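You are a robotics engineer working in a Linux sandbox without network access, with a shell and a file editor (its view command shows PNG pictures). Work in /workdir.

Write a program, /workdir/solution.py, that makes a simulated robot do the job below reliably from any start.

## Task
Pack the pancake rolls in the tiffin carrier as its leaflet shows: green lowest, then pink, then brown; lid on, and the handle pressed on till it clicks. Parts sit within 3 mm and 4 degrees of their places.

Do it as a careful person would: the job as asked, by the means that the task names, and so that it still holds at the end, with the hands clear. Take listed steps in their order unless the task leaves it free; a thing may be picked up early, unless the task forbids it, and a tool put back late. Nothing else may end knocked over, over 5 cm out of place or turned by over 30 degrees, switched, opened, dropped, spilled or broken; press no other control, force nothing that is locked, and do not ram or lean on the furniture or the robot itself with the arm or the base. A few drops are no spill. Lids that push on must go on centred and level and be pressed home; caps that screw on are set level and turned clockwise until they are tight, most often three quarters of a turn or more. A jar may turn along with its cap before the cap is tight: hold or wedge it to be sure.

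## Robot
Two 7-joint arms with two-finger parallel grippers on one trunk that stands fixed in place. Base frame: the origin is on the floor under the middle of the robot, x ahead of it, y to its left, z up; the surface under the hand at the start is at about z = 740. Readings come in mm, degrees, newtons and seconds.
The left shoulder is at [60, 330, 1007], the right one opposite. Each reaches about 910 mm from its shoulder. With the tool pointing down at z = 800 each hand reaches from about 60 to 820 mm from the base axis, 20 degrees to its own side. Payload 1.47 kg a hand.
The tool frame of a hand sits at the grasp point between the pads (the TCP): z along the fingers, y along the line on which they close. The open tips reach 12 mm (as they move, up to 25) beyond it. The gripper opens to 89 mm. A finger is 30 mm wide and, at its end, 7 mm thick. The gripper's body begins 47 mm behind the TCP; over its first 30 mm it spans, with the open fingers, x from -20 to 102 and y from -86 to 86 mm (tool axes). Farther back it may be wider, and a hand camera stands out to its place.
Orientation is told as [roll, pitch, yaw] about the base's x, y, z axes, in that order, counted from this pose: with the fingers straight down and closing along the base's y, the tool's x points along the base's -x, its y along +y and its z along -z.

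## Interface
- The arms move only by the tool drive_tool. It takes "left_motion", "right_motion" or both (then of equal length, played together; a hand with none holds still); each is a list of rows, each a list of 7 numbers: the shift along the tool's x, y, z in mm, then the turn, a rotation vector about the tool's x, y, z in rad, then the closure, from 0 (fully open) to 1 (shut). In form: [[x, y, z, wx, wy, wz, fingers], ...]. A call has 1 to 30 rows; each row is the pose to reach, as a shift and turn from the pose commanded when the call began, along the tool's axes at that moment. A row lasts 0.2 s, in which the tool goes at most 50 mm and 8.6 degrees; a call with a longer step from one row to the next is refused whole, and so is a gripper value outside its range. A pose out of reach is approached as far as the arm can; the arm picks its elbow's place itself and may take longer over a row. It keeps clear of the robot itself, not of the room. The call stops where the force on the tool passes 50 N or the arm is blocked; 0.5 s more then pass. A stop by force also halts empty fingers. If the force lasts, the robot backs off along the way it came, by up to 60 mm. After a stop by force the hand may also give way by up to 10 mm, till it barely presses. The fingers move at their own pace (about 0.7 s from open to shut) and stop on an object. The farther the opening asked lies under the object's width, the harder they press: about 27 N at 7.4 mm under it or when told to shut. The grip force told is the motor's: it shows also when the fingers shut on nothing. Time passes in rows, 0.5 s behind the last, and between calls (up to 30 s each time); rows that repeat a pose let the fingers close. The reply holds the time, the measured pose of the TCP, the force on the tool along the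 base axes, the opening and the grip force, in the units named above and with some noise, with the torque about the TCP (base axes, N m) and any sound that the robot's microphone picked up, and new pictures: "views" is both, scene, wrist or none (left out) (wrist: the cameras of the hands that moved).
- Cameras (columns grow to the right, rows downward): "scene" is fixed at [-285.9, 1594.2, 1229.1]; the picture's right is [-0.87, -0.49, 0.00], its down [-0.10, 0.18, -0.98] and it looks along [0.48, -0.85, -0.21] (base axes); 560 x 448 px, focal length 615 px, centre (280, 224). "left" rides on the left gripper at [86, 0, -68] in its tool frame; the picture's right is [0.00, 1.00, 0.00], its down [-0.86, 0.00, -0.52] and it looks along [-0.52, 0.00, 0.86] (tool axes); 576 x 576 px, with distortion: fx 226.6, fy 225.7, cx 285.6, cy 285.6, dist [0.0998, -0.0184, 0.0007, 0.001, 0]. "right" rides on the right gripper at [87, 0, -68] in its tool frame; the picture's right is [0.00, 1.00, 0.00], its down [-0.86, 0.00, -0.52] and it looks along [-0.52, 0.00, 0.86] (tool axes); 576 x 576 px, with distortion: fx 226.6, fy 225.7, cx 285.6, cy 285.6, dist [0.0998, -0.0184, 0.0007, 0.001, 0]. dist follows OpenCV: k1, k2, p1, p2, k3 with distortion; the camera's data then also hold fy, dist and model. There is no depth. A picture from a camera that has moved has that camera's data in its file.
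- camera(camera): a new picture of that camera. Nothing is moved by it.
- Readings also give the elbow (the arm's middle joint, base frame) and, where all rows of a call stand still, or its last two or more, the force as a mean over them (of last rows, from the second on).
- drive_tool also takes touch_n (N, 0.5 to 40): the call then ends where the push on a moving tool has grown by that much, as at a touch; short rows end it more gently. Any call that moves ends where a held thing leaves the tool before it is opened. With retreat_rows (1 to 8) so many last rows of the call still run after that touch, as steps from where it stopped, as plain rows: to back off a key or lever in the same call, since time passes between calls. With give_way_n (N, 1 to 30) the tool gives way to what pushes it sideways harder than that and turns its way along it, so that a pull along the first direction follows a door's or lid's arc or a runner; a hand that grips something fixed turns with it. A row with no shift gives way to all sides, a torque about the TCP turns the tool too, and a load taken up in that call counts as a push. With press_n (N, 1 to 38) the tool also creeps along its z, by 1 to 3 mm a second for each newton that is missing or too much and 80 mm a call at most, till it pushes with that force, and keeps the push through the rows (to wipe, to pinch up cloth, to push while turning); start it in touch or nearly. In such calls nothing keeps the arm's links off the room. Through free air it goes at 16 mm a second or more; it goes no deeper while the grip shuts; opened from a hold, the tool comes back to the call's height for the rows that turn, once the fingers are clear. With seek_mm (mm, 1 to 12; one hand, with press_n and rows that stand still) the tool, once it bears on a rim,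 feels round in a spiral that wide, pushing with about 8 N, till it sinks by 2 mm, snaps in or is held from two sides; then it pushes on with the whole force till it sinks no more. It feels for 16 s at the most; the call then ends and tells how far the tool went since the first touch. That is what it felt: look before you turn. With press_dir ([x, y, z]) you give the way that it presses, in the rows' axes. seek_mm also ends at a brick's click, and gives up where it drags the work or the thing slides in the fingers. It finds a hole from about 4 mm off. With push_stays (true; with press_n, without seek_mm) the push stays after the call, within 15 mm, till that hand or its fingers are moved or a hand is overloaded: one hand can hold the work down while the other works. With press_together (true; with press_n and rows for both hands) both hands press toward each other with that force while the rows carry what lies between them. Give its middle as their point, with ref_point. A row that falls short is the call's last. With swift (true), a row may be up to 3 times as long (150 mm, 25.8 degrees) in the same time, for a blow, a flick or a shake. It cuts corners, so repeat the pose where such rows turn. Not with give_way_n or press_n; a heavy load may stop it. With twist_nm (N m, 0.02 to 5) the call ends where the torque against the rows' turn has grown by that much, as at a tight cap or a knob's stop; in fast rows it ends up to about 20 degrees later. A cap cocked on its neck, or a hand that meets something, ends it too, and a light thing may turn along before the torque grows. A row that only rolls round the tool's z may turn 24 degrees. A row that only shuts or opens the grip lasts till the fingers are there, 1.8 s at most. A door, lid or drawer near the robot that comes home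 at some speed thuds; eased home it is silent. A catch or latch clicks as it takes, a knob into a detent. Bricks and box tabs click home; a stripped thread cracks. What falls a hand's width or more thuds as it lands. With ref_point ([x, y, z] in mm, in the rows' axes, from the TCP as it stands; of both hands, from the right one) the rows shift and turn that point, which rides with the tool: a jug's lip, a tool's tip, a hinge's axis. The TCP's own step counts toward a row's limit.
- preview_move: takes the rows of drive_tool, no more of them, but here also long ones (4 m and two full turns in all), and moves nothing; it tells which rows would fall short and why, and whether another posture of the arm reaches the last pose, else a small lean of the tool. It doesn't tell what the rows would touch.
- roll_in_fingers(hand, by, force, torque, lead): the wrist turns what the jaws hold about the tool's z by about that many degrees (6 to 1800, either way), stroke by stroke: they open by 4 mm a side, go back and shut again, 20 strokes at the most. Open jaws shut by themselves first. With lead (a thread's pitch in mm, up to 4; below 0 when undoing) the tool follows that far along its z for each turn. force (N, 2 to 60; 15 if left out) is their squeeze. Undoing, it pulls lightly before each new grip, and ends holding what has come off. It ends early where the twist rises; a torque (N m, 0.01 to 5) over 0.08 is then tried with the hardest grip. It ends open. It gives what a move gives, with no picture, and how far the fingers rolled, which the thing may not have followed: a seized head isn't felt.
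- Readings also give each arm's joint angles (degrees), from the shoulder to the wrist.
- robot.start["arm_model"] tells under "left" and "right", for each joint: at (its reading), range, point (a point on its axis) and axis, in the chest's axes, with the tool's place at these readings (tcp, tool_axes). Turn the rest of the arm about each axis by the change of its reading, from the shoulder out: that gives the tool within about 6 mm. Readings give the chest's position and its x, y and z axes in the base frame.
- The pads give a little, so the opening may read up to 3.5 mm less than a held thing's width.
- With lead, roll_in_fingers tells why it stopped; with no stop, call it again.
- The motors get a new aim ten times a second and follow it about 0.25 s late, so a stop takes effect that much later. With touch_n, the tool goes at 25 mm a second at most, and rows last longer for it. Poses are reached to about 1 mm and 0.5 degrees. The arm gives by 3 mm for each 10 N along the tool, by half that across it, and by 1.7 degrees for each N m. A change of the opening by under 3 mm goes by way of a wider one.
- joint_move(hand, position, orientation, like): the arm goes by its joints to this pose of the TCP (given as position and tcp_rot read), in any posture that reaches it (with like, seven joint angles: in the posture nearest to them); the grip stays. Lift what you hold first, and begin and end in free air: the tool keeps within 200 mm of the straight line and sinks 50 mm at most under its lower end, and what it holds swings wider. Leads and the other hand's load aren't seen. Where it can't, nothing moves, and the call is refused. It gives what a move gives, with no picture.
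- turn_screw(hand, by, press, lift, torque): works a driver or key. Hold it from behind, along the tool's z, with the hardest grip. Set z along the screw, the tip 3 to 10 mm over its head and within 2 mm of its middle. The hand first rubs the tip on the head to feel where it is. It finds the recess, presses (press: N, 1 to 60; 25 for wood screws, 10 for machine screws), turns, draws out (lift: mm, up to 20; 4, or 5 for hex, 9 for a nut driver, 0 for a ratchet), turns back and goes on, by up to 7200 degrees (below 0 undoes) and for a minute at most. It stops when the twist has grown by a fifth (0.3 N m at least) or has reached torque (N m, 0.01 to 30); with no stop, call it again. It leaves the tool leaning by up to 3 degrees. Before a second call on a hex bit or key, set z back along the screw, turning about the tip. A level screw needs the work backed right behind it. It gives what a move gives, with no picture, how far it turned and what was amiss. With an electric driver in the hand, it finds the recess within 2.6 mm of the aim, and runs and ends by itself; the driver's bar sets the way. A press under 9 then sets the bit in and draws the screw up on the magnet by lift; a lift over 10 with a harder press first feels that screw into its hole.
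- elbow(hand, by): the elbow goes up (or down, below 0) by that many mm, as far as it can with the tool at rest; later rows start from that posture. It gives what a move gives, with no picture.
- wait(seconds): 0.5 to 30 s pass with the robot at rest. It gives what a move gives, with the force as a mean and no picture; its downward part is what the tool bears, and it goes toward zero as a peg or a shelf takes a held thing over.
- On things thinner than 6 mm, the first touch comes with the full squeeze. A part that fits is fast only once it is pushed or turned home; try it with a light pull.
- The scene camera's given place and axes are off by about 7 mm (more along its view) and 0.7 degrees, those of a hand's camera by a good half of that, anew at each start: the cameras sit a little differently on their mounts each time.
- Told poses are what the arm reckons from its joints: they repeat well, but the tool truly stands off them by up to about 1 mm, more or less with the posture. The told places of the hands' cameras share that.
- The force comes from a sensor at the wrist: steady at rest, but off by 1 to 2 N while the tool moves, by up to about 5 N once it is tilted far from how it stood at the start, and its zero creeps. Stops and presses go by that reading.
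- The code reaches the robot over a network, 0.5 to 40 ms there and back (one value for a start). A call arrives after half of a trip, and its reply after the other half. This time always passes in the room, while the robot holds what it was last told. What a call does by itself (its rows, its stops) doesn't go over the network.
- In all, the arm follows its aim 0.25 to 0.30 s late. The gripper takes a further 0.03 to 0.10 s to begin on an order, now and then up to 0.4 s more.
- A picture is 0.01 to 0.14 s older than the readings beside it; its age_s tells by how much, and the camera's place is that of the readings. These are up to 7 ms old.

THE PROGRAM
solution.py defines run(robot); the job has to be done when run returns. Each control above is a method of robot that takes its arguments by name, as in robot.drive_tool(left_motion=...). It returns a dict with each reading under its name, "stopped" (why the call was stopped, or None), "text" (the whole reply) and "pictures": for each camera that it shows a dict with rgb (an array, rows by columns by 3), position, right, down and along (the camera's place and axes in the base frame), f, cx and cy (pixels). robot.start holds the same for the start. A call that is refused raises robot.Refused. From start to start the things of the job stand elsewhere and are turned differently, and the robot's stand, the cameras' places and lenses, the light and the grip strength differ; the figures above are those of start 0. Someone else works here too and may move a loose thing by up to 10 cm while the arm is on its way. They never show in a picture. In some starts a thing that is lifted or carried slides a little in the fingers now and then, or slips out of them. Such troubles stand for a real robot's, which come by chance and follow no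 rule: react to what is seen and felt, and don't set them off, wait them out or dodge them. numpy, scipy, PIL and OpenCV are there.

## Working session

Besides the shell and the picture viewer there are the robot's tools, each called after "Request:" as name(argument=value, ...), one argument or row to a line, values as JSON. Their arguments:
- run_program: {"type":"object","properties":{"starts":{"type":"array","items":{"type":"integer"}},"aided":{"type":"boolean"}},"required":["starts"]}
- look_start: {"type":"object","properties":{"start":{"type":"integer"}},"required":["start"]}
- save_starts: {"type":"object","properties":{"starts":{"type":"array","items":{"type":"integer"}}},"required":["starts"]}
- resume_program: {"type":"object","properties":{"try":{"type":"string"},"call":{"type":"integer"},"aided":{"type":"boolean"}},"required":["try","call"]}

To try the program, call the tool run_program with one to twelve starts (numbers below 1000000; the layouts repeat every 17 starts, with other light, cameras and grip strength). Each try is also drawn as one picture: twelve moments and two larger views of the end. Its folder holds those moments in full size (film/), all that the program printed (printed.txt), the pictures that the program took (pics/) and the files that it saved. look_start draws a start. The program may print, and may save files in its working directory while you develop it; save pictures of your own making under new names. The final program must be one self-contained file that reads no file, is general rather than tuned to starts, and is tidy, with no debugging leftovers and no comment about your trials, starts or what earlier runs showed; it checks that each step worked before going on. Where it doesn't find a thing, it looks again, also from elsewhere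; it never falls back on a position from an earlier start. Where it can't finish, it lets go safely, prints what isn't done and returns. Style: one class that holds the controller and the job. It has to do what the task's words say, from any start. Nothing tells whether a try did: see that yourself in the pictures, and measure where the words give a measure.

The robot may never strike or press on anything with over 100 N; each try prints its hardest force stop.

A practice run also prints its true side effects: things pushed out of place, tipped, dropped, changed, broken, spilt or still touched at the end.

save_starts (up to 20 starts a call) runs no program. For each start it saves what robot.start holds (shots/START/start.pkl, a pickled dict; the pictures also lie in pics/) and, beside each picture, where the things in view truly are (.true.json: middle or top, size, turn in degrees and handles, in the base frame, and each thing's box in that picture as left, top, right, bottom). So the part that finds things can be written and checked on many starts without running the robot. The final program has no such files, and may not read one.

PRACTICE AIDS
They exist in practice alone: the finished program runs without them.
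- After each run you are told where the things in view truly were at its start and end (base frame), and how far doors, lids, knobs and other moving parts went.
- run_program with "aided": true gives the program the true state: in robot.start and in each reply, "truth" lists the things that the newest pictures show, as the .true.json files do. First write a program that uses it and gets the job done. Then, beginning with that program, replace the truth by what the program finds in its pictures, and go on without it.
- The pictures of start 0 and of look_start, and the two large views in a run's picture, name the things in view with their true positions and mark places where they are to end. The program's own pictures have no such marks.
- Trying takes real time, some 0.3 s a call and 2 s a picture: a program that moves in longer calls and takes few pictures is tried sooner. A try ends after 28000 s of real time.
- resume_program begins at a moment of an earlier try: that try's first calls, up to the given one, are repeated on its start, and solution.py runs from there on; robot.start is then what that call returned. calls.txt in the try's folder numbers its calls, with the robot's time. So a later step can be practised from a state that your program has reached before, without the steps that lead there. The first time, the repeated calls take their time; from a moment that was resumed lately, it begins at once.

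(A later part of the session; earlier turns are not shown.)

```bash
cd /workdir && cat src/60_watch.py src/70_handle.py
```

```text
    # ---------------------------------------------------------------- keeping track of parts

    def survey(self):
        """Calibrates both cameras and finds every part."""
        for self.hand in SIDE:
            self.unwind()
        views = []
        for hand in ("right", "left"):
            self.work_with(hand)
            views += self.calibrate()
            self.learn_table_colour([view for view in views if view.hand == hand])
        self.find_table(views)
        for kind in PARTS:
            poses = self.candidates(kind, views)
            for thing in self.of_kind(kind):
                self.identify(thing, poses, views)

    def look_at(self, points, height=170.0, axes=None, unlike=None):
        """Takes a picture from the handiest pose over the posts that shows the points past the fingers."""
        middle = points.mean(axis=0)
        now = self.coordinates(pose_of(middle, self.tool[:3, :3] if axes is None else axes))
        ahead = bearing(middle - SHOULDER[self.hand])
        turns = [now[3:], *block((now[3], ahead - 50, ahead, ahead + 50), [0], (0, 20, 35, 50))]
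        offsets = block(range(-150, 151, 30), range(-150, 151, 30), [height])
        if unlike:
            offsets = offsets[norm((middle + offsets - unlike.camera[:3, 3])[:, :2], axis=1) > 100]
        options = sorted(itertools.product(turns, offsets),
                         key=lambda option: norm(option[0] - now[3:]) * (3 if self.load else 1) + norm(option[1][:2]))
        best, most = None, -1.0
        for turn, offset in options:
            axes = attitude(*turn)
            tool = pose_of(middle + offset - axes @ CAMERA_IN_TOOL, axes)
            tool = shifted(tool, max(8 - self.headroom(tool), 0) * UP)
            x, y, z = (sight := apply(inv(tool), points) - CAMERA_IN_TOOL).T
            shown = (x < 0.2 * z) & (x > -0.95 * z) & (abs(y) < 0.9 * np.hypot(x, z))
            if self.load and shown.mean() > most + 0.08:
                probes = CAMERA_IN_TOOL + unit(sight)[:, None] * np.arange(30, 180, 3)[:, None]
                shown &= distance_to(SimpleNamespace(kind=self.load.kind, pose=self.in_hand), probes).min(axis=1) > 3
            if shown.mean() > most + 0.08 and self.strain(tool, self.hand) < 0.8 and self.free_room([tool]) > 15:
                best, most = tool, shown.mean()
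                if most > 0.92:
                    break
        if best is None:
            raise RuntimeError("the camera cannot be brought there")
        self.travel(best)
        return self.look()

    def whereabouts(self, thing, last_seen, views):
        """Poses at which a lost part may be. It may also have fallen onto the carrier."""
        top = self.stack[-1]
        if thing is top:
            return self.candidates(thing.kind, views, TABLE_Z if last_seen is None else last_seen[2, 3])
        poses = self.candidates(thing.kind, views)
        if self.frame.pose is not None and (top.kind == "tin" or thing.kind == "tin"):
            floor = (self.seats(thing.kind)[0] @ inv(PARTS[thing.kind].stance))[2, 3]
            poses = [pose for pose in self.candidates(thing.kind, views, floor) if self.in_carrier(pose)] + poses
        return poses

    @staticmethod
    def fallen(kind, poses, view):
        """Poses of a fallen part that have its patch on the same lines of sight as the given ones."""
        eye, patch = view.camera[:3, 3], PARTS[kind].patch[1] * UP
        for pose, fall in itertools.product(poses, PARTS[kind].falls):
            seen, lying = apply(pose, patch) - eye, apply(pose @ fall, patch) - eye
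            yield shifted(pose @ fall, seen * lying[2] / seen[2] - lying)

    def spot(self, thing, place, last_seen):
        """Looks for a part around a place, and gives two views of it if it is there."""
        views, stacked = [self.look_at(place + ring(140, 0, 24), height=340)], among(thing, self.stack)
        poses = self.whereabouts(thing, last_seen, views)
        falls = [] if stacked else self.fallen(thing.kind, poses[:4], views[0])
        if self.identify(thing, poses, views) or self.identify(thing, falls, views, FALLEN):
            with suppress(RuntimeError):
                views.append(self.look_at(apply(thing.pose, PARTS[thing.kind].corners), unlike=views[0]))
            freedom = RESTING if stacked else ROLLED if thing.kind in LAYERS else FALLEN
            if self.recognise(thing, views, freedom, WIDE_SEARCH, enough=0.35):
                self.settle(thing)
                return views
        thing.pose = None
        return None

    def search(self, thing):
        """Looks for a part that is not where it was believed to be: near there first, then all over the table."""
        places = [] if thing.pose is None else [np.r_[thing.pose[:2, 3], TABLE_Z]]
        places += sorted(block((430, 680), (-330, -100, 130, 400), [TABLE_Z]),
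                         key=lambda place: norm(place - (places or [self.tool[:3, 3]])[0]))
        last_seen, thing.pose = thing.pose, None
        for place in places:
            with suppress(RuntimeError):
                if not self.load and place[1] * SIDE[self.hand] < -300:
                    self.work_with(OTHER[self.hand])
                if views := self.spot(thing, place, last_seen):
                    return views
        raise LookupError(f"the {thing.kind} is nowhere to be seen")

    def take_stock(self):
        """Looks for each part of the job whose place is not known."""
        for thing in self.things:
            if thing.pose is None and (thing is self.frame or PARTS[thing.kind].openings):
                self.search(thing)

    def settle(self, thing):
        """Puts a part that was measured to lie about flat on the table or a tray exactly so."""
        rest = self.floor_under(thing.pose[:3, 3]) + PARTS[thing.kind].stance[2, 3]
        if max(abs(thing.pose[2, 3] - rest), np.radians(tilt_of(thing.pose)) * PARTS[thing.kind].radius) < 2.5:
            thing.pose = pose_of(np.r_[thing.pose[:2, 3], rest], yaw=yaw_of(thing.pose))

    def still_there(self, thing, view):
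        """False if a view ought to show a part and does not."""
        believed = thing.pose
        there = self.share_visible(thing, view) < 0.3 or self.confirm(thing, [view], enough=0.25)
        there, thing.pose = there and gap(believed, thing.pose)[0] < 8, believed
        return there

    def missing_near(self, thing, view):
        """The loose parts around a part that a view shows to have gone."""
        return [other for other in self.others(thing) if PARTS[other.kind].openings
                and not self.in_carrier(other.pose) and gap(other.pose, thing.pose)[0] < 230
                and self.share_visible(other, view) > 0.6 and not self.still_there(other, view)]

    def follow_carrier(self, views):
        """Refines the carrier's pose by its top part and its posts, and tells whether the views show it there."""
        top, before = self.stack[-1], self.stack[-1].pose
        if not self.confirm(top, views, freedom=(4, 4, 1, 0.3, 0.3, 3)):
            return False
        top.pose = upright(top.pose)
        if top is not self.unchecked:
            for thing in self.stack[:-1] + self.packed_rolls:
                thing.pose = top.pose @ inv(upright(before)) @ thing.pose
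        if top.kind in ("tin", "lid"):
            self.fit(self.frame, views, (0.2, 0.2, 0.2, 0.02, 0.02, 0.3), (5, 3, 2, 2))
        return True

    def locate_carrier(self, axes=None):
        """Gives views from where the carrier shows well. If it has been moved, it is found anew."""
        top, before = self.stack[-1], self.stack[-1].pose
        height = PARTS[top.kind].skin[:, 2].max() if top is not self.frame else 0
        views = [self.look_at(apply(before, ring(85, height, 24)), axes=axes)]
        if self.follow_carrier(views):
            return views
        carrier = [(thing, inv(before) @ thing.pose) for thing in self.others(self.load) if self.in_carrier(thing.pose)]
        for thing, _ in carrier:
            thing.pose = before if thing is top else None
        found = before
        try:
            views = self.search(top)
            found = pose_of(top.pose[:3, 3], yaw=yaw_of(before) + wrap(yaw_of(top.pose) - yaw_of(before), 180))
        finally:
            for thing, relative in carrier:
                thing.pose = found @ relative
        if top.kind == "lid":
            self.best_turn(self.frame, views)
        raise RuntimeError("the carrier has been moved")

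    def holds(self, thing, force=0.25):
        """Whether the fingers press on something as wide as a part. A light force is read several times."""
        forces = [self.reading("grip_force")]
        while len(forces) < 4 and np.mean(forces) < force + 0.5:
            self.drive([self.tool])
            forces.append(self.reading("grip_force"))
        return 2.5 < self.reading("grip_width") < PARTS[thing.kind].openings[2] + 3.5 and np.mean(forces) > force

    def check_load(self, view):
        """Measures how the load sits in the fingers. If it has left them, it is looked for."""
        load, held = self.load, self.holds(self.load)
        freedom = PINCHED if load.kind in LAYERS else LOOSE
        if self.confirm(load, [view], freedom, (24, 16, 10, 6, 4, 3, 2), enough=0.3 if held else 0.45):
            self.in_hand = inv(view.tool) @ load.pose
        elif not held:
            self.load = None
            self.search(load)
            if load.kind in ("tin", "lid") and self.in_carrier(load.pose):
                self.stack.append(load)
                self.unchecked = load
            raise RuntimeError(f"the {load.kind} has left the hand")

    # ---------------------------------------------------------------- choosing grips

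    def seats(self, kind, bed=0):
        """The poses in which a part sits right on the top of the carrier."""
        top = self.stack[-1].pose
        if kind in LAYERS:
            return [top @ pose_of([BED_PITCH * bed, 0, TIN_FLOOR + ROLL_MIDDLE], yaw=yaw) for yaw in (90, -90)]
        if kind == "lid":
            return [top @ pose_of((TIN_HEIGHT - LID_PLUG) * UP, yaw=yaw) for yaw in range(0, 360, 45)]
        height = POST_HEIGHT - SOCKET_DEPTH if kind == "handle" else BASE_HEIGHT + TIN_HEIGHT * (len(self.stack) - 1)
        return [upright(self.frame.pose) @ pose_of(height * UP, yaw=yaw) for yaw in (0, 180)]

    def way_down(self, kind, seat):
        """A part's pose before it goes down to its seat, and where it is let go."""
        inward = (self.stack[-1].pose[:3, 3] - seat[:3, 3]) * [1, 1, 0]
        if not self.in_carrier(seat):
            return shifted(seat, 50 * UP), shifted(seat, 2 * UP)
        if kind in LAYERS:
            return shifted(seat, 50 * UP + 0.28 * inward), shifted(seat, 10 * UP + 0.043 * inward)
        return shifted(seat, (self.frame.pose[2, 3] + POST_HEIGHT + 14 - seat[2, 3]) * UP), seat

    def difficulty(self, hand, tools, opening, thing, room_wanted):
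        """How tight and how strained it is for a hand to pass these poses; infinite if it cannot."""
        strain = max(self.strain(tool, hand) for tool in tools)
        if strain > 1:
            return np.inf
        points = self.hand_points(tools, hand, opening)
        points[:, 2] += (self.floor_under(tools[0][:3, 3]) + 5 - points[:, 2]).clip(0, 8)
        room = self.room_for(points, thing)
        return np.inf if room < 0.1 else strain ** 2 + 4 * np.exp(-room / room_wanted)

    def taking(self, thing, hand, grip):
        """The difficulty of taking a part. It grows with each earlier attempt of the same sort."""
        tool = thing.pose @ grip
        tools = [tool, backed_off(tool, 20), backed_off(tool, HOVER), shifted(tool, HOVER * UP)]
        repeats = sum(norm((tool - tried)[:3, 3]) < 25 and gap(tool, tried)[1] < 20 for tried in self.attempts[hand])
        return repeats + self.difficulty(hand, tools, self.opening_for(thing), thing, 2.0)

    def opening_for(self, thing):
        """How wide the fingers go round a part: only just wide enough where it lies in the carrier."""
        return PARTS[thing.kind].openings[3 if self.in_carrier(thing.pose) else 0]

    def in_carrier(self, pose):
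        return norm((pose - self.frame.pose)[:2, 3]) < POST_RADIUS - 15

    def setting(self, thing, hand, grip, seat):
        """The difficulty of setting a part on a seat."""
        above, down = (pose @ grip for pose in self.way_down(thing.kind, seat))
        tools = [down, shifted(down, (above - down)[:3, 3] / 3), above]
        return self.difficulty(hand, tools, np.mean(PARTS[thing.kind].openings[2:]), thing, 1.5)

    def best_grip(self, thing, seats, cramped=False):
        """The cost, hand and grip of the easiest way to take a part to one of the seats."""
        ways = grips(thing.kind, cramped or self.in_carrier(thing.pose))
        takes = sorted(((awkward + self.taking(thing, hand, grip), hand, grip) for hand in SIDE for grip, awkward in ways),
                       key=lambda take: take[0])
        best = (np.inf, None, None)
        for cost, hand, grip in takes:
            if cost >= best[0]:
                break
            cost += min(self.setting(thing, hand, grip, seat) for seat in seats)
            if cost < best[0]:
                best = (cost, hand, grip)
        return best

    def free_seats(self, thing):
        """Poses on the roomiest spot of the table that both hands reach."""
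        def room(place):
            points = place + np.vstack([ring(radius, 9, 24) for radius in (0, 35, 70, 105, 140)])
            return min(distance_to(other, points).clip(None, 25).mean() for other in self.others(thing))

        place = max(block(range(380, 561, 30), range(-180, 181, 30), [TABLE_Z]),
                    key=lambda place: room(place) - norm(place[:2] - [470, 0]) / 100)
        stances = [PARTS[thing.kind].stance] + [fall for fall in PARTS[thing.kind].falls if tilt_of(fall) > 45]
        return [pose_of(place, yaw=yaw_of(self.frame.pose) + yaw) @ stance
                for stance in stances for yaw in (90, -90, 45, -45, 135, -135, 0, 180)]

    # ---------------------------------------------------------------- taking and setting down

    def pick_up(self, thing, hand, grip, errand):
        """Takes a part, after a last look at it from right above. The errand is what is to be done with it."""
        self.work_with(hand)
        self.opening[hand] = self.opening_for(thing)
        self.attempts[hand].append(thing.pose @ grip)
        self.travel(backed_off(thing.pose @ grip, HOVER))
        believed, above, view = thing.pose, self.tool, self.look()
        seen = self.recognise(thing, [view], RESTING, WIDE_SEARCH, enough=0.45)
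        missing = self.missing_near(thing, view) if seen else [thing]
        for other in missing:
            self.search(other)
        if missing or max(gap(believed, thing.pose)) > 10:
            raise RuntimeError(f"something has been moved at the {thing.kind}")
        self.settle(thing)
        tool = thing.pose @ grip
        if self.move(backed_off(tool, 35), tool, step=5, touch_n=3) and gap(self.tool, tool)[0] > 3:
            self.move(above)
            raise RuntimeError(f"the fingers met something beside the {thing.kind}")
        if not self.close_on(thing):
            self.move(above)
            self.search(thing)
            raise RuntimeError(f"the fingers missed the {thing.kind}")
        self.load, self.in_hand, self.errand = thing, inv(grip), errand
        self.carry(self.way_down(thing.kind, thing.pose)[0], step=12)

    def close_on(self, thing):
        """Tells whether the fingers get hold of a part. A soft roll is pinched no narrower than it takes."""
        for narrower in (0, 0.1, 0.6, 1.2, 1.8) if thing.kind in LAYERS else (0,):
            self.set_opening(PARTS[thing.kind].openings[1] - narrower)
            if self.holds(thing, force=0.5):
                return True
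            self.set_opening(self.opening_for(thing))
        return False

    def carry(self, *poses, **options):
        """Moves the load straight through poses of its own, and tells why it stopped short, if it did."""
        return self.move(*(pose @ inv(self.in_hand) for pose in poses), **options)

    def lower(self, pose, beyond, force):
        """Lowers the load to a pose and slowly a little beyond. Gives how far over the pose it comes to rest."""
        if not self.carry(shifted(pose, 8 * UP), step=5, touch_n=4):
            self.carry(shifted(pose, -beyond * UP), step=1.5, touch_n=force)
        return self.load.pose[2, 3] - pose[2, 3]

    def let_go(self, seat):
        """Opens the fingers just enough, and draws them back along themselves."""
        load, self.load = self.load, None
        load.pose = seat
        self.set_opening(PARTS[load.kind].openings[3])
        self.move(backed_off(self.tool, 40), step=10)

    def put_aside(self):
        """Sets the load down on a free spot of the table, in the handiest pose to which there is a way."""
        self.check_load(self.look())
        seats, grip = self.free_seats(self.load), inv(self.in_hand)
        costs = [self.setting(self.load, self.hand, grip, seat) + rank / 6 for rank, seat in enumerate(seats)]
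        for rank in np.argsort(costs)[:np.isfinite(costs).sum()]:
            with suppress(RuntimeError):
                self.travel(self.way_down(self.load.kind, seats[rank])[0] @ grip)
                self.lower(seats[rank], beyond=0 if self.load.kind in LAYERS else 3, force=2)
                self.let_go(seats[rank])
                return
        raise RuntimeError(f"there is no room for the {self.load.kind}")

    def bring_over(self, bed=0):
        """Brings the load over its seat, looks at both once more, and gives the seat."""
        def chosen_seat():
            cost = partial(self.setting, self.load, self.hand, inv(self.in_hand))
            seat = min(self.seats(kind, bed), key=cost)
            if cost(seat) == np.inf:
                self.errand = self.put_aside
                raise RuntimeError(f"the {kind} needs another grip")
            return seat

        kind = self.load.kind
        self.check_load(self.look())
        views = self.locate_carrier((chosen_seat() @ inv(self.in_hand))[:3, :3])
        planned = chosen_seat()
        self.travel(self.way_down(kind, planned)[0] @ inv(self.in_hand))
        view = self.look()
        self.check_load(view)
        if not (self.still_there(self.stack[-1], view) and self.follow_carrier([view, *views])):
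            raise RuntimeError("the carrier has been moved")
        return min(self.seats(kind, bed), key=lambda seat: gap(seat, planned)[1])

    def leave_on_carrier(self, seat):
        self.unchecked = self.load
        self.stack.append(self.load)
        self.let_go(seat)

    def lay_roll(self, bed):
        seat = self.bring_over(bed)
        above, down = self.way_down(self.load.kind, seat)
        fingers = apply(down @ inv(self.in_hand), hand_shape(round(PARTS[self.load.kind].openings[3])).points)
        fingers = fingers[fingers[:, 2] < seat[2, 3] + 11]
        sink = next((sink for sink in np.arange(9.5, 0, -0.5)
                     if distance_to(self.stack[-1], fingers - sink * UP).min(initial=9) > 0.4), 0)
        down = shifted(down, -sink * UP)
        if self.carry(above, down, step=4, touch_n=2) and gap(self.load.pose, down)[0] > 4:
            self.carry(above, step=10)
            raise RuntimeError("the roll met something on its way into the tin")
        self.let_go(seat)

    def ease_roll(self, roll, bed):
        """Rests the fingertips astride a roll that lies a little off its seat, and slides it there."""
        def just_over(grip):
            fingers = np.vstack(hand_shape(ASTRIDE_OPENING).fingers)
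            tools = (backed_off(roll.pose @ grip, distance) for distance in np.arange(0, HOVER, 0.5))
            return next(shifted(tool, UP) for tool in tools if distance_to(roll, apply(tool, fingers)).min() > 0)

        def cost(way):
            hand, tool = way
            tools = [shifted(tool, -4 * UP), backed_off(tool, 20), backed_off(tool, HOVER)]
            return 2 * norm(tool[:2, 2]) + self.difficulty(hand, tools, ASTRIDE_OPENING, roll, 2.0)

        hand, tool = way = min(itertools.product(SIDE, [just_over(grip) for grip, _ in grips(roll.kind)]), key=cost)
        if cost(way) == np.inf:
            raise RuntimeError(f"no hand gets at the {roll.kind}")
        self.work_with(hand)
        self.opening[hand] = ASTRIDE_OPENING
        self.travel(backed_off(tool, HOVER))
        if not self.still_there(roll, self.look()):
            raise RuntimeError("the carrier has been moved")
        seat = min(self.seats(roll.kind, bed), key=lambda seat: gap(seat, roll.pose)[1])
        slide = shifted(seat, (roll.pose - seat)[2, 3] * UP) @ inv(upright(roll.pose))
        if not self.move(tool, step=3, touch_n=2.5) and self.press_lightly(force=2, depth=9):
            self.move(slide @ self.tool, step=0.6)
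        self.move(shifted(self.tool, 4 * UP), backed_off(tool, HOVER), step=10)

    def press_lightly(self, force, depth):
        """Goes down step by step, reading the force at rest, and tells whether that has grown so much."""
        start, pushes = self.tool, []
        for down in np.arange(0, depth, 0.6):
            self.drive([shifted(start, -down * UP)] * 3)
            pushes.append(self.reading("ft_force")[2])
            if pushes[-1] - pushes[0] > force:
                return True
        return False

    def thread_tin(self):
        """Lowers a tin with its lugs over the posts. Where a lug lands on a post, it tries beside that."""
        seat = self.bring_over()
        above = self.way_down("tin", seat)[0]
        tips = shifted(seat, (self.frame.pose[2, 3] + POST_HEIGHT - LUG_HEIGHT - seat[2, 3]) * UP)
        self.carry(above, step=5)
        for slide in (0, 1.5, -1.5, 3, -3):
            if self.lower(tips @ pose_of([slide, 0, 0]), beyond=14, force=3) < -11:
                break
            self.carry(shifted(self.load.pose, 8 * UP), step=5)
        if self.load.pose[2, 3] > tips[2, 3] - 11 or self.lower(seat @ pose_of([slide, 0, 0]), beyond=3, force=3) > 8:
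            self.carry(above, step=10, touch_n=8)
            raise RuntimeError("the tin did not go down the posts")
        self.leave_on_carrier(seat)

    def set_lid(self):
        seat = self.bring_over()
        above = self.way_down("lid", seat)[0]
        self.carry(above, step=5)
        if self.lower(seat, beyond=5, force=6) > 3:
            self.carry(above, step=10)
            raise RuntimeError("the lid did not go home")
        self.leave_on_carrier(seat)

    def press_handle(self):
        """Feels the handle's sockets onto the posts, presses till they click, and tries them with a light pull."""
        seat = self.bring_over()
        above = self.way_down("handle", seat)[0]
        self.sounds.clear()
        self.carry(above, step=5)
        if self.lower(shifted(seat, SOCKET_DEPTH * UP), beyond=8, force=3) > -4:
            self.drive([self.tool] * 5, press_n=8, press_dir=(-self.tool[2, :3]).tolist(), seek_mm=5)
        self.carry(shifted(self.load.pose, (seat[2, 3] - 8 - self.load.pose[2, 3]) * UP), step=1, touch_n=14)
        fast = self.carry(shifted(self.load.pose, 28 * UP), step=1, touch_n=3)
        if not fast or self.load.pose[2, 3] > seat[2, 3] + (5 if self.sounds else 1):
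            raise RuntimeError("the handle did not click")
        self.leave_on_carrier(seat)
```

```bash
cd /workdir && cat src/80_job.py dev.py; cat gf.py st.py; cat lq.sh lf.sh lg.sh
```

```text
    # ---------------------------------------------------------------- the job

    def loose(self, kind):
        """The parts of a kind that are not packed yet."""
        return [thing for thing in self.of_kind(kind) if not among(thing, self.stack + self.packed_rolls)]

    def move_aside(self, thing):
        """Takes a part to lay it on a free spot, where it is out of the way and easier to take."""
        cost, hand, grip = self.best_grip(thing, self.free_seats(thing), cramped=True)
        if cost == np.inf:
            raise LookupError(f"no hand can take the {thing.kind}")
        self.pick_up(thing, hand, grip, self.put_aside)

    def fetch(self, thing, plan, errand):
        """Picks a part up as planned. Where no grip would get it to its seat, it is laid elsewhere first."""
        cost, hand, grip = plan
        if cost < np.inf:
            self.pick_up(thing, hand, grip, errand)
        else:
            self.move_aside(thing)

    def hemmed_in(self):
        """A loose part that would be hard to take once all the tins are stacked beside it, if there is one."""
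        def ease(thing):
            return min(awkward + self.taking(thing, hand, grip) for hand in SIDE for grip, awkward in grips(thing.kind))

        near = [thing for thing in self.others() if thing.kind in (*LAYERS, "handle")
                and not self.in_carrier(thing.pose) and gap(thing.pose, self.frame.pose)[0] < 220]
        self.things += [SimpleNamespace(kind="tin", pose=shifted(self.frame.pose, (BASE_HEIGHT + TIN_HEIGHT * level) * UP))
                        for level in range(3)]
        hard = next((thing for thing in near if ease(thing) > 4), None)
        del self.things[-3:]
        return hard

    def misfit(self, thing, seats):
        """How far a part is off the nearest of the seats, as a share of what the task allows."""
        seat = min(seats, key=lambda seat: gap(thing.pose, seat)[1])
        angle = tilt_of(thing.pose) if thing.kind == "lid" else gap(thing.pose, seat)[1]
        return max(norm((thing.pose - seat)[:2, 3]) / 3, angle / 4)

    def add_part(self, kind):
        """Tells whether a tin, the lid or the handle is seen to be on. If not, one is fetched."""
        self.locate_carrier()
        if self.unchecked:
            thing, self.unchecked = self.stack.pop(), None
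            if kind == "handle" or self.misfit(thing, self.seats(kind)) < 1.1:
                self.stack.append(thing)
                return True
        thing = min(self.loose(kind), key=lambda thing: (
            not self.in_carrier(thing.pose), tilt_of(thing.pose) < 5, norm(thing.pose[:2, 3])))
        if kind == "tin" and (neighbour := self.hemmed_in()):
            self.move_aside(neighbour)
        else:
            errand = {"tin": self.thread_tin, "lid": self.set_lid, "handle": self.press_handle}[kind]
            self.fetch(thing, self.best_grip(thing, self.seats(kind)), errand)
        return False

    def bedded(self, colour):
        """Looks into the top tin, and gives the rolls that lie there, each with its misfit and its nearest bed."""
        views, found = self.locate_carrier(), []
        for roll in [roll for roll in self.loose(colour) if self.in_carrier(roll.pose)]:
            seen = self.confirm(roll, views)
            misfit, bed = min((self.misfit(roll, self.seats(colour, bed)), bed) for bed in BEDS)
            if seen and misfit < 2.5:
                found.append((roll, misfit, bed))
            else:
                self.search(roll)
        return found

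    def add_rolls(self, colour):
        """Tells whether three rolls are seen to lie right in the top tin. If not, one is eased or fetched."""
        right = {}
        for roll, misfit, bed in self.bedded(colour):
            if misfit > 0.7 and self.eased.count((colour, bed)) < 4:
                self.eased.append((colour, bed))
                self.ease_roll(roll, bed)
                return False
            if misfit < 1:
                right[bed] = roll
        beds = [bed for bed in BEDS if bed not in right]
        rolls = [roll for roll in self.loose(colour) if not among(roll, right.values())]
        if not beds:
            self.packed_rolls += right.values()
        elif 0 in right:
            self.move_aside(right[0])
        else:
            plans = {(index, bed): self.best_grip(roll, self.seats(colour, bed))
                     for index, roll in enumerate(rolls) for bed in beds}
            first = min(itertools.permutations(range(len(rolls))), key=lambda order: (
                not self.in_carrier(rolls[order[0]].pose), sum(min(plans[pair][0], 30) for pair in zip(order, beds))))[0]
            self.fetch(rolls[first], plans[first, beds[0]], partial(self.lay_roll, beds[0]))
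        return not beds

    def complete(self, kind):
        """Works at one step of the leaflet till it is seen to be done."""
        step, rounds = (self.add_rolls, 24) if kind in LAYERS else (self.add_part, 16)
        for _ in range(rounds):
            try:
                self.take_stock()
                if self.load:
                    self.errand()
                elif step(kind):
                    return
            except (RuntimeError, self.robot.Refused) as mishap:
                print(f"Once more: {mishap}.")
        raise LookupError("too many attempts went wrong")

    def withdraw(self):
        """Sets down what the hand still holds, on a free spot or else right where it is, and clears the hand."""
        troubles = (RuntimeError, LookupError, self.robot.Refused)
        with suppress(*troubles):
            if self.load:
                self.put_aside()
        with suppress(*troubles):
            if self.load:
                self.lower(shifted(self.load.pose, (TABLE_Z - self.load.pose[2, 3]) * UP), beyond=0, force=2)
                self.let_go(self.load.pose)
            self.park()

    def pack(self):
        steps = [kind for colour in LAYERS for kind in ("tin", colour)] + ["lid", "handle"]
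        try:
            self.survey()
            while steps:
                self.complete(steps[0])
                steps.pop(0)
            print("The carrier is packed.")
        except (RuntimeError, LookupError, self.robot.Refused) as reason:
            print(f"Not done: {', '.join(steps)} ({reason}).")
        self.withdraw()


def run(robot):
    TiffinPacker(robot).pack()


# ---- development hooks
import pickle, time, traceback, builtins, os
np.set_printoptions(precision=1, suppress=True, linewidth=200)
_N={'carrier frame':'frame','enamel tin':'tin','enamel lid':'lid','carrier handle':'handle','green pancake roll':'green','pink pancake roll':'pink','brown pancake roll':'brown'}
_LOG=open('log.txt','w'); _REC=[]; _SUM=[]
def _log(*a): print(*a,file=_LOG,flush=True)
class _Robot:
    def __init__(s,r): s.r=r; s.start=r.start; s.Refused=r.Refused; s.n=0; s.truth=[]; s.ey=0; s.t=0
    def __getattr__(s,name):
        def call(**k):
            s.n+=1; d=getattr(s.r,name)(**k); s.t=d.get('time',s.t)
            if name=='camera': s.truth=d.get('truth') or []; return d
            h=k.get('hand') or ('left' if 'left_motion' in k else 'right'); s.ey=min(s.ey,d['right_elbow'][1]) if s.n>5 else 0
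            ex=[l[:110] for l in d['text'].splitlines() if not l.startswith(('left_','right_','left joints','right joints','chest','time','truth'))]
            _log('     #%d t%.0f %s %s'%(s.n,s.t,name[:5],h[0]),len(k.get(h+'_motion',[])),{a:b for a,b in k.items() if 'motion' not in a and a!='hand'} or '',np.array(d[h+'_position']),np.array(d[h+'_tcp_rot']),'F',np.array(d[h+'_ft_force']),'w',d[h+'_grip_width'],d[h+'_grip_force'],'J',np.array(d[h+'_joint angles']).astype(int),ex or '')
            return d
        return call
def _err(p,th):
    c=[t for t in p.robot.truth if _N.get(t['name'])==th.kind]
    if not c or th.pose is None: return ''
    mid=apply(th.pose,[0,0,{'tin':22.5,'lid':18,'handle':34.3,'frame':90}.get(th.kind,0)])
    t=min(c,key=lambda t:norm(t['centre']-mid))
    return 'err %s yaw %.1f tilt %.1f/%s'%(mid-t['centre'],0 if th.kind=='lid' else wrap(yaw_of(th.pose)-t['yaw'],180),tilt_of(th.pose),t['tilt'])
def _state(p):
    T=p.robot.truth; f=[t for t in T if t['name']=='carrier frame']
    if not f: return ''
    F=pose_of([*f[0]['centre'][:2],0],yaw=f[0]['yaw'])
    return 'frame %s %d '%(f[0]['centre'][:2],f[0]['yaw'])+' '.join('%s(%.1f,%.1f,%d|%d,%d)'%(_N[t['name']][:2],*apply(inv(F),t['centre']),0 if 'lid' in t['name'] else wrap(t['yaw']-f[0]['yaw'],90),t['tilt']) for t in sorted(T,key=lambda t:t['centre'][2]) if t['name'] in _N and t is not f[0] and norm(apply(inv(F),t['centre'])[:2])<75)
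class Dev(TiffinPacker):
    def look(p):
        v=super().look(); v.n=p.robot.n
        _REC.append(dict(view=SimpleNamespace(**{k:x for k,x in vars(v).items() if k not in('rgb','free')}),truth=p.robot.truth,things=[(t.kind,t.pose) for t in p.things],load=next((i for i,t in enumerate(p.things) if t is p.load),None),mount=p.mount,colour=p.table_colour,corner=p.corner))
        _log('   #%d LOOK'%v.n,_state(p)); return v
    def fit(p,th,views,*a,**k):
        b=th.pose; r=super().fit(th,views,*a,**k)
        if p.quiet is not None: p.quiet.append(float(r)); return r
        _log('   fit',th.kind,[v.n for v in views],'sup %.2f'%r,th.pose[:3,3],'%.1f'%yaw_of(th.pose),'moved %.1f %.1f'%gap(b,th.pose),_err(p,th) if views[0].n==_REC[-1]['view'].n else ''); return r
    def still_there(p,th,v):
        p.quiet=[]; r=super().still_there(th,v); q=p.quiet; p.quiet=None
        if q and (not r or max(q)<.5): _log('   still_there',th.kind,r,np.round(q,2).tolist())
        return r
    quiet=None
    def misfit(p,th,seats):
        r=super().misfit(th,seats)
        if r<5: _log('   misfit',th.kind,'%.2f'%r,apply(inv(p.stack[-1].pose),th.pose[:3,3]))
        return r
def _trace(name):
    f=getattr(TiffinPacker,name)
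    def g(p,*a,**k):
        _log('>',name,*[getattr(x,'kind',x if isinstance(x,(str,int,float)) else '') for x in a],p.coordinates(a[0].pose@a[2]) if name=='pick_up' else '')
        try: return f(p,*a,**k)
        except Exception as e:
            if not hasattr(e,'seen'): e.seen=1; _log('!!',name,repr(e)); _SUM.append('#%d %s'%(p.robot.n,str(e)[:70]))
            raise
    setattr(Dev,name,g)
for _n in 'survey complete add_part add_rolls pick_up search locate_carrier check_load put_aside lay_roll thread_tin set_lid press_handle let_go move_aside ease_roll'.split():
    if hasattr(TiffinPacker,_n): _trace(_n)
def run(robot):
    p=Dev(_Robot(robot)); t0=time.process_time()
    try:
        p.pack()
        if 'extra' in globals(): extra(p)
    except Exception: _log(traceback.format_exc()); print(traceback.format_exc()[-600:])
    p.robot.camera(camera='scene'); _log('END',_state(p),_SUM,'calls',p.robot.n,'pics',len(_REC),'t',p.robot.t,'cpu %.0f'%(time.process_time()-t0),'elbow',p.robot.ey)
    pickle.dump(_REC,open('rec.pkl','wb'))
"""Mean grip force and width for each carry of a roll; X = lost."""
import re,glob,sys,numpy as np
for d in sorted(glob.glob('runs/'+sys.argv[1])):
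    o=[]; cur=None; prev=[]
    for l in open(d+'/log.txt'):
        m=re.match(r' +#(\d+) t\d+ (?:drive|elbow) (\w).* w (\S+) (\S+)',l)
        if m:
            x=(int(m[1]),m[2],float(m[3]),float(m[4])); prev=prev[-1:]+[x]
            if cur is not None: cur.append(x)
        if l.startswith('> pick_up'): kind=l.split()[2]
        if l.startswith(('> lay_roll','> put_aside')) and cur is None and kind in('green','pink','brown'): cur=list(prev)
        if cur and (l.startswith('> let_go') or l.startswith('> search '+kind)):
            f=[c[3] for c in cur]; o.append('%s%s%.1f/%.1f'%(kind[0],cur[0][1],np.mean([c[2] for c in cur]),np.mean(f)) if 'let_go' in l else 'X#%d%s%s[%s]'%(cur[0][0],kind[0],cur[0][1],' '.join('%.1f'%x for x in f[:7]))); cur=None
    print(d[9:],*o)
"""Statistics of roll grips and drops from logs: st.py RUNGLOB"""
from lab import *
import re
def nums(s): return [float(x) for x in re.findall(r'-?\d+\.?\d*',s)]
def drives(l):
    m=re.match(r' +#(\d+) t\d+ drive (\w) \d+ (\{.*\})? *\[([^]]*)\] \[([^]]*)\] F \[([^]]*)\] w (\S+) (\S+)',l)
    if m: return SimpleNamespace(n=int(m[1]),h=m[2],T=pose_of(nums(m[4]),Rotation.from_euler('xyz',nums(m[5]),degrees=True).as_matrix()@FINGERS_DOWN),w=float(m[7]),f=float(m[8]),touch='as much as was asked' in l)
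G=[];D=[]
for d in sorted(sum((glob.glob(f'runs/{a}') for a in sys.argv[1:]),[])):
    L=open(d+'/log.txt').read().splitlines(); dr=[]; fits={}; mode=None; rel=None; g=[]
    for l in L:
        x=drives(l)
        if x: dr.append(x)
        m=re.match(r' +fit (\w+) \[[^]]*\] sup (\S+) \[([^]]*)\] (\S+)',l)
        if m and dr: fits[m[1]]=(pose_of(nums(m[3]),yaw=float(m[4])),dr[-1].T)
        if l.startswith('> pick_up'): kind=l.split()[2]; mode='pick'
        if l.startswith(('> lay_roll','> put_aside')) and mode=='pick' and kind in LAYERS: g.append('%s%.1f/%.1f>%.1f'%(dr[-1].h,dr[-2].w,dr[-2].f,dr[-1].f)); mode=l.split()[1]
        if l.startswith('> let_go') and mode=='lay_roll':
            R,T=fits[kind]; tin=fits['tin'][0]; P=inv(tin)@dr[-1].T@inv(T)@R; A=inv(tin)@dr[-1].T; rel=(P[:3,3],A[:3,2],dr[-1],tin); mode=None
        m=re.match(r' +misfit (green|pink|brown) (\S+) \[([^]]*)\]',l)
        if m and rel and abs(nums(m[3])[0]-rel[0][0])<12:
            e=np.array(nums(m[3])); s=np.sign(rel[0][0]) if abs(rel[0][0])>20 else 1; t=np.sign(rel[1][1])
            D.append([int(d.split('start')[1]),rel[2].n,rel[0][0]*s,e[0]*s,(e[0]-rel[0][0])*s,rel[0][1]*t,e[1]*t,rel[0][2]-16,np.degrees(np.arcsin(rel[1][0]*s)),np.degrees(np.arcsin(rel[1][1]*t)),rel[2].touch]); rel=None
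    if len(sys.argv)<3 and 'start' in sys.argv[1]: print(d[5:],' '.join(g))
    G+=[nums(x) for x in g]
D=np.array(D); G=np.array(G); np.set_printoptions(precision=1); S=D[D[:,2]>20]; M=D[D[:,2]<=20]
if 'start' in sys.argv[1]: print('start n relx endx dx rely endy drop lean tilt touch'); print(S[np.argsort(S[:,7])])
np.set_printoptions(precision=2)
for n,X in (('side',S),('mid',M)): print(n,len(X),'mean',X[:,2:8].mean(0),'sd',X[:,2:8].std(0),'x',X[:,3].min(),X[:,3].max(),'y',X[:,6].min(),X[:,6].max())
print('grip force',np.percentile(G[:,1],[0,10,50,90,100]),'after lift',np.percentile(G[:,2],[0,10,50,90,100]))
#!/bin/bash
# quiet log: no LOOK state, only fits with decent support
/workdir/lf.sh $1 $2 $3 400 | sed -E 's/LOOK .*/LOOK/' | grep -v "sup 0\.[0-3]\|fit frame" | cut -c1-${4:-140}
#!/bin/bash
/workdir/lg.sh $1 $2 $3 ${4:-170} | grep -v elbow | sed -E 's/ J \[[^]]*\]//; s/LOOK frame \[[^]]*\] -?[0-9]+/LOOK/' | grep -v "^> \(check\|add_\|locate\|let_go\)"
#!/bin/bash
# lg.sh RUN FROMCALL TOCALL
awk -v a=$2 -v b=$3 '{if(match($0,/^ +#[0-9]+/)){s=substr($0,RSTART,RLENGTH);gsub(/[ #]/,"",s);n=s+0} if(n>=a&&n<=b)print}' /workdir/runs/$1/log.txt | sed -E "s/ +/ /g; s/\[ /[/g; s/ \]/]/g; s/'touch_n': //; s/stopped in row ([0-9]+) \((left|right) hand\): the force on the tool changed by as much as was asked[^']*/TOUCH\1/; s/drive //; s/\. / /g; s/\.\]/]/g; s/'stops so far: [0-9]+',? ?//" | cut -c1-${4:-200}
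```

```bash
cd /workdir && cat src/40_look.py src/50_find.py
```

```text
    # ---------------------------------------------------------------- looking

    def look(self):
        """A picture from the working hand, with a mask of the pixels that the hand leaves free."""
        picture = self.robot.camera(camera=self.hand)["pictures"][self.hand]
        axes = np.array([picture["right"], picture["down"], picture["along"]], float).T
        told = pose_of(picture["position"], Rotation.from_matrix(axes).as_matrix())
        lens = np.array([[picture["f"], 0, picture["cx"]], [0, picture.get("fy", picture["f"]), picture["cy"]],
                         [0, 0, 1]])
        view = SimpleNamespace(hand=self.hand, rgb=np.asarray(picture["rgb"], np.float32), told=told, lens=lens,
                               distortion=np.array(picture.get("dist", np.zeros(5)), float), tool=self.tool,
                               opening=round(self.state[f"{self.hand}_grip_width"]))
        self.place_camera(view)
        return view

    def place_camera(self, view):
        view.camera = view.told @ self.mount[view.hand]
        hidden = np.zeros(view.rgb.shape[:2], np.uint8)
        for piece in hand_shape(view.opening).fingers:
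            cv2.fillConvexPoly(hidden, cv2.convexHull(project(view, apply(view.tool, piece)).astype(np.int32)), 1)
        hidden[int(project(view, apply(view.tool, [28, 0, -48]))[1]):] = 1
        view.free = 1 - cv2.dilate(hidden, np.ones((9, 9), np.uint8)).astype(np.float32)

    def calibrate(self):
        """Turns the hand about its camera to learn how that sits on its mount. Gives the pictures taken."""
        side, views = SIDE[self.hand], []
        for x, y, azimuth, lean, tilt in ((540, 220, -100, 0, 22), (580, 220, -30, 0, 3), (560, 200, 0, 0, 28),
                                          (585, 180, 0, 22, 22), (535, 180, 80, 0, 25), (530, 215, 10, -20, 20)):
            axes = attitude(azimuth * side, lean * side, tilt)
            self.move(pose_of([x, y * side, TABLE_Z + 345] - axes @ CAMERA_IN_TOOL, axes))
            views.append(self.look())
        lines, seen = self.track_corners(views[2], views)

        def misses(mount):
            cameras = np.array([view.told @ nudge(mount) for view in views])
            eyes, along = cameras[:, :3, 3], np.einsum("vij,vpj->vpi", cameras[:, :3, :3], lines)
            across = (np.eye(3) - along[..., None] * along[..., None, :]) * seen[..., None, None]
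            points = np.linalg.solve(across.sum(0), np.einsum("vpij,vj->pi", across, eyes)[..., None])[..., 0]
            errors = (unit(points - eyes[:, None]) - along)[seen] * views[0].lens[0, 0]
            return np.r_[errors.ravel(), mount / [40, 40, 40, 4, 4, 4]]

        mount = np.zeros(6)
        for scale in (1.0, 0.2):
            mount = least_squares(misses, mount, loss="cauchy", f_scale=scale).x
        self.mount[self.hand] = nudge(mount)
        for view in views:
            self.place_camera(view)
        return views

    @staticmethod
    def track_corners(first, views):
        """Sight lines of the first view's corners in all views, and where they were really found."""
        def texture(rgb):
            grey = np.log(blur(rgb.mean(axis=2), 0.8) + 15)
            return np.clip(128 + 220 * (grey - blur(grey, 5)), 0, 255).astype(np.uint8)

        def inner(free):
            return cv2.erode((free > 0.99).astype(np.uint8), np.ones((31, 31), np.uint8), borderValue=0)

        level, shape, template = TABLE_Z + 20, first.free.shape, texture(first.rgb)
        corners = cv2.goodFeaturesToTrack(template, 250, 0.02, 8, mask=inner(first.free), blockSize=7)
        if corners is None:
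            raise RuntimeError("a hand camera shows nothing")
        ground = on_level(first, np.indices(shape)[::-1].transpose(1, 2, 0), level).reshape(*shape, 3)
        lines, seen = [], []
        for view in views:
            pixels = project(view, ground)
            warped = texture(sample(view.rgb, pixels))
            there, found, _ = cv2.calcOpticalFlowPyrLK(template, warped, corners, None, winSize=(15, 15), maxLevel=2)
            back, _, _ = cv2.calcOpticalFlowPyrLK(warped, template, there, None, winSize=(15, 15), maxLevel=2)
            seen.append((found[:, 0] > 0) & (norm(back - corners, axis=2)[:, 0] < 0.3)
                        & (sample(inner(sample(view.free, pixels)), there[:, 0]) > 0))
            lines.append(sight_lines(view, project(view, on_level(first, there, level))))
        keep = np.sum(seen, axis=0) >= 4
        return np.array(lines)[:, keep], np.array(seen)[:, keep]


    # ---------------------------------------------------------------- finding parts

    @staticmethod
    def tints(rgb):
        logs = np.log(rgb + 6)
        return np.stack([logs[..., 0] - logs[..., 1], logs[..., 2] - logs[..., 1], np.log(rgb.mean(axis=-1) + 6)], -1)

    def learn_table_colour(self, views):
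        tints = np.vstack([self.tints(blur(view.rgb, 1.5))[view.free > 0] for view in views])
        greenish = (tints[:, 0] < -0.1) & (tints[:, 0] > -0.45) & (tints[:, 1] > -0.35)
        self.table_colour[self.hand] = np.median(tints[greenish], axis=0)

    def likeness(self, rgb, colour, hand):
        """From 0 to 1, how well pixels of a hand's camera match a named colour."""
        tints, (low, high) = self.tints(rgb) - self.table_colour[hand], np.array(COLOURS[colour], np.float32).T
        inside = np.minimum(tints - low, high - tints) / np.float32([0.1, 0.16, 0.4])
        return np.clip(0.5 + inside.min(axis=-1), 0, 1)

    @staticmethod
    def outline(thing, view, spacing=2.5):
        """Points, tangents, normals and colours of a part's edges in a view."""
        pieces = []
        for points, colour, thickness in PARTS[thing.kind].outlines:
            points, tangents, normals = silhouette(apply(thing.pose, points), view.camera[:3, 3], spacing)
            pieces.append((points + thickness * normals, tangents, normals, np.full(len(points), colour)))
        return [np.concatenate(column) for column in zip(*pieces)]

    def visible(self, points, view, thing):
        """Which points of a part show in a view, past the hand, the part itself and the other parts."""
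        shown = sample(view.free, project(view, points)) > 0.99
        way = view.camera[:3, 3] - points
        steps = np.minimum(np.r_[4:70:2.0, 70:260:3.0], norm(way, axis=1)[:, None])
        probes = points[:, None] + unit(way)[:, None] * steps[..., None]
        screens = [thing] * (thing.kind not in LAYERS) + self.others(thing, self.load)
        if self.load and self.load is not thing:
            screens.append(SimpleNamespace(kind=self.load.kind, pose=view.tool @ self.in_hand))
        for other in screens:
            near = shown[:, None] & (norm(probes - other.pose[:3, 3], axis=2) < PARTS[other.kind].radius)
            if near.any():
                near[near] = distance_to(other, probes[near]) < (-0.7 if other is thing else 0.5)
                shown &= ~near.any(axis=1)
        return shown

    def share_visible(self, thing, view):
        return self.visible(self.outline(thing, view, 8)[0], view, thing).mean()

    def edge_profiles(self, view, points, tangents, normals, colours, reach):
        """Edge strength across an outline, in half pixels to either side, and the size of a pixel there."""
        centres = project(view, points)
        along = unit(project(view, points + 0.1 * tangents) - centres)
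        outward = (project(view, points + 0.1 * normals) - centres) * 10
        outward -= along * (outward * along).sum(axis=1, keepdims=True)
        steps = np.arange(-2 * reach - 5, 2 * reach + 6) / 2
        lines = centres[:, None] + unit(outward)[:, None] * steps[:, None]
        rgb = sum(sample(view.rgb, lines + along[:, None] * shift) for shift in (-2, -1, 0, 1, 2)) / 5
        rgb = (rgb[:, :-2] + rgb[:, 1:-1] + rgb[:, 2:]) / 3
        inner, outer = rgb[:, :-8], rgb[:, 8:]
        strength = norm(rgb[:, 5:-3] - rgb[:, 3:-5], axis=2) / (rgb.mean(axis=(1, 2))[:, None] + 25)
        for colour in set(colours) - {""}:
            rows = colours == colour
            if colour in COLOURS:
                fall = self.likeness(inner[rows], colour, view.hand) - self.likeness(outer[rows], colour, view.hand)
                strength[rows] *= np.clip(2 * fall, 0, 1)
            else:
                strength[rows] *= (inner[rows].sum(axis=2) < outer[rows].sum(axis=2)) == (colour == "dark")
        strength *= sample(view.free, lines[:, 5:-5]) > 0.5
        return strength, 1 / np.maximum(norm(outward, axis=1), 1e-3)

    def match_edges(self, thing, view, reach):
        """For each visible outline point: how it moves with the part, and its edge's distance and strength."""
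        edges = self.outline(thing, view)
        shown = self.visible(edges[0], view, thing)
        if not shown.any():
            return np.zeros((0, 6)), np.zeros(0), np.zeros(0)
        points, tangents, normals, colours = (column[shown] for column in edges)
        strength, pixel = self.edge_profiles(view, points, tangents, normals, colours, reach)
        before, here, after = strength[:, :-2], strength[:, 1:-1], strength[:, 2:]
        offsets = (np.arange(1 - 2 * reach, 2 * reach)
                   + ((after - before) / np.maximum(4 * here - 2 * (after + before), 1e-6)).clip(-1, 1)) / 2
        peaks = (here > before) * (here >= after) * here ** 2 / (here ** 2 + 0.07 ** 2)
        best = np.arange(len(points)), (peaks * np.exp(-(offsets / reach) ** 2)).argmax(axis=1)
        local, facing = apply(inv(thing.pose), points), normals @ thing.pose[:3, :3]
        return np.c_[facing, np.radians(np.cross(local, facing))] / pixel[:, None], offsets[best], peaks[best]

    def fit(self, thing, views, freedom=RESTING, searches=SEARCH):
        """Moves a part's pose onto the edges that the views show. Gives the share of its outline that is found.

        The freedom is how far off the pose may be, along and about the part's own axes.
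        """
        prior, change, stiffness = thing.pose, np.zeros(6), 4 / np.square(freedom)
        fewest, found = 0.2 * len(self.outline(thing, views[0])[0]), 0.0
        for reach in searches:
            rows, misses, weights = map(np.concatenate, zip(*(self.match_edges(thing, view, reach) for view in views)))
            step = np.zeros(6)
            for scale in (reach, reach / 2, reach / 4, reach / 4):
                trust = weights / (1 + ((misses - rows @ step) / scale) ** 2) ** 2
                step = np.linalg.solve(rows.T * trust @ rows + np.diag(stiffness),
                                       rows.T @ (trust * misses) - stiffness * change)
            change += step
            thing.pose = prior @ nudge(change)
            found = weights @ (abs(misses - rows @ step) < 1.3) / max(len(rows), fewest)
        return found

    def confirm(self, thing, views, freedom=RESTING, searches=SEARCH, enough=0.45):
        """How well the views show a part about where it is believed to be, or zero. Its pose is refined."""
        believed, results = thing.pose, []
        for reaches in (searches, (4, 3, 2, 2)):
            thing.pose = believed
            results.append((self.fit(thing, views, freedom, reaches), thing.pose))
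            if results[-1][0] > 0.72:
                break
        found, pose = max(results, key=lambda result: result[0])
        thing.pose = pose if found > enough else believed
        return found if found > enough else 0.0

    def best_turn(self, thing, views):
        """Turns a round part so that its lugs or posts lie on the strongest edges."""
        def score(pose):
            total = 0.0
            for view in views:
                edges = self.outline(SimpleNamespace(kind=thing.kind, pose=pose), view)
                outer = norm(apply(inv(pose), edges[0])[:, :2], axis=1) > 74
                strength = self.edge_profiles(view, *(column[outer] for column in edges), 2)[0].max(axis=1)
                total += np.sum(strength / (strength + 0.1))
            return total

        thing.pose = max((thing.pose @ pose_of(yaw=yaw) for yaw in range(-90, 90, 2)), key=score)

    def recognise(self, thing, views, freedom, searches, enough):
        """Confirms a part that, if it is round, may be turned any way."""
        if thing.kind in ("frame", "tin") and self.confirm(thing, views, freedom, searches, enough=0.2):
            self.best_turn(thing, views)
        return self.confirm(thing, views, freedom, searches, enough)

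    def from_above(self, views, colour, level):
        """A map of how well each place at a height matches a colour; zero where no view shows it."""
        ground, total, seen = MAP + level * UP, 0, 0
        for view in views:
            pixels = project(view, ground)
            weight = sample(view.free, pixels) * (300 / norm(ground - view.camera[:3, 3], axis=2)) ** 4
            total = total + weight * sample(self.likeness(blur(view.rgb, 0.8), colour, view.hand), pixels)
            seen = seen + weight
        return (total / np.maximum(seen, 0.02)).astype(np.float32)

    def find_table(self, views):
        """Finds the table, and its far right corner, by which the walls and the shelf are placed."""
        table = self.from_above(views, "table", TABLE_Z)
        rows, columns = (np.flatnonzero(table.sum(axis=axis) * MAP_STEP > 200) for axis in (1, 0))
        self.on_table[rows[0]:rows[-1], columns[0]:columns[-1]] = True
        self.corner = MAP[rows[-1], columns[0]] + TABLE_Z * UP

    def floor_under(self, place):
        """The height of the table or the tray at a place."""
        trays = [thing for thing in self.others() if "tray" in thing.kind]
        return TABLE_Z + TRAY_FLOOR * any(distance_to(thing, np.r_[place[:2], TABLE_Z]) < 0 for thing in trays)

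    def candidates(self, kind, views, floor=None):
        """Poses at which the views show a part's patch of colour, the likeliest first."""
        colour, height, size = PARTS[kind].patch
        match = self.from_above(views, colour, (floor or TABLE_Z + 2) + height) * self.on_table
        for thing in self.others():
            if colour == "grey" == PARTS[thing.kind].patch[0] and thing.kind != kind:
                match *= distance_to(thing, MAP + (TABLE_Z + 2) * UP) > 2
        half = int(norm(size) / 2 / MAP_STEP) + 8
        offsets = (np.indices((2 * half + 1,) * 2).transpose(1, 2, 0) - half) * MAP_STEP
        yaws = np.arange(-180, 0, min(10.0, 900 / size[0])) if len(size) == 2 else [0.0]
        scores, poses = [], []
        for yaw in yaws:
            local = abs(offsets @ pose_of(yaw=yaw)[:2, :2]) if len(size) == 2 else norm(offsets, axis=2)[..., None]
            beyond = (local - np.array(size) / 2).max(axis=2)
            inside, around = beyond < 0, (beyond > 2) & (beyond < 12)
            scores.append(cv2.filter2D(match, -1, inside / inside.sum() - around / around.sum()))
        score, turn = np.max(scores, axis=0), np.argmax(scores, axis=0)
        score *= MAP[..., 0] < self.corner[0] - 80
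        while score.max() > 0.15 and len(poses) < PARTS[kind].count + 6:
            at = np.unravel_index(score.argmax(), score.shape)
            place = MAP[at] + (floor or self.floor_under(MAP[at])) * UP
            poses.append(pose_of(place, yaw=yaws[turn[at]]) @ PARTS[kind].stance)
            score[norm(MAP - MAP[at], axis=2) < np.clip(0.6 * size[0], 30, 60)] = 0
        return poses

    def identify(self, thing, poses, views, freedom=RESTING):
        """Takes the pose that the part's outline bears out best and that no twin has. Tells whether there is one."""
        def taken(pose):
            return any(distance_to(twin, pose[:3, 3]) < 4 for twin in self.others(thing) if twin.kind == thing.kind)

        def hidden(view):
            core = apply(thing.pose, block((-20, 0, 20), [0], [0]))
            return self.share_visible(thing, view) < 0.25 or (
                thing.kind in LAYERS and not self.visible(core, view, thing).any())

        chosen, most = None, 0.0
        for pose in itertools.filterfalse(taken, poses):
            thing.pose = pose
            best = sorted(views, key=lambda view: -self.share_visible(thing, view) / gap(view.camera, pose)[0])[:3]
            if hidden(best[0]):
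                continue
            found = self.recognise(thing, best, freedom, SEARCH, enough=0.5)
            if found > most + 0.1 and not taken(thing.pose):
                chosen, most = thing.pose, found
            if most > 0.7:
                break
        thing.pose = chosen
        return chosen is not None
```

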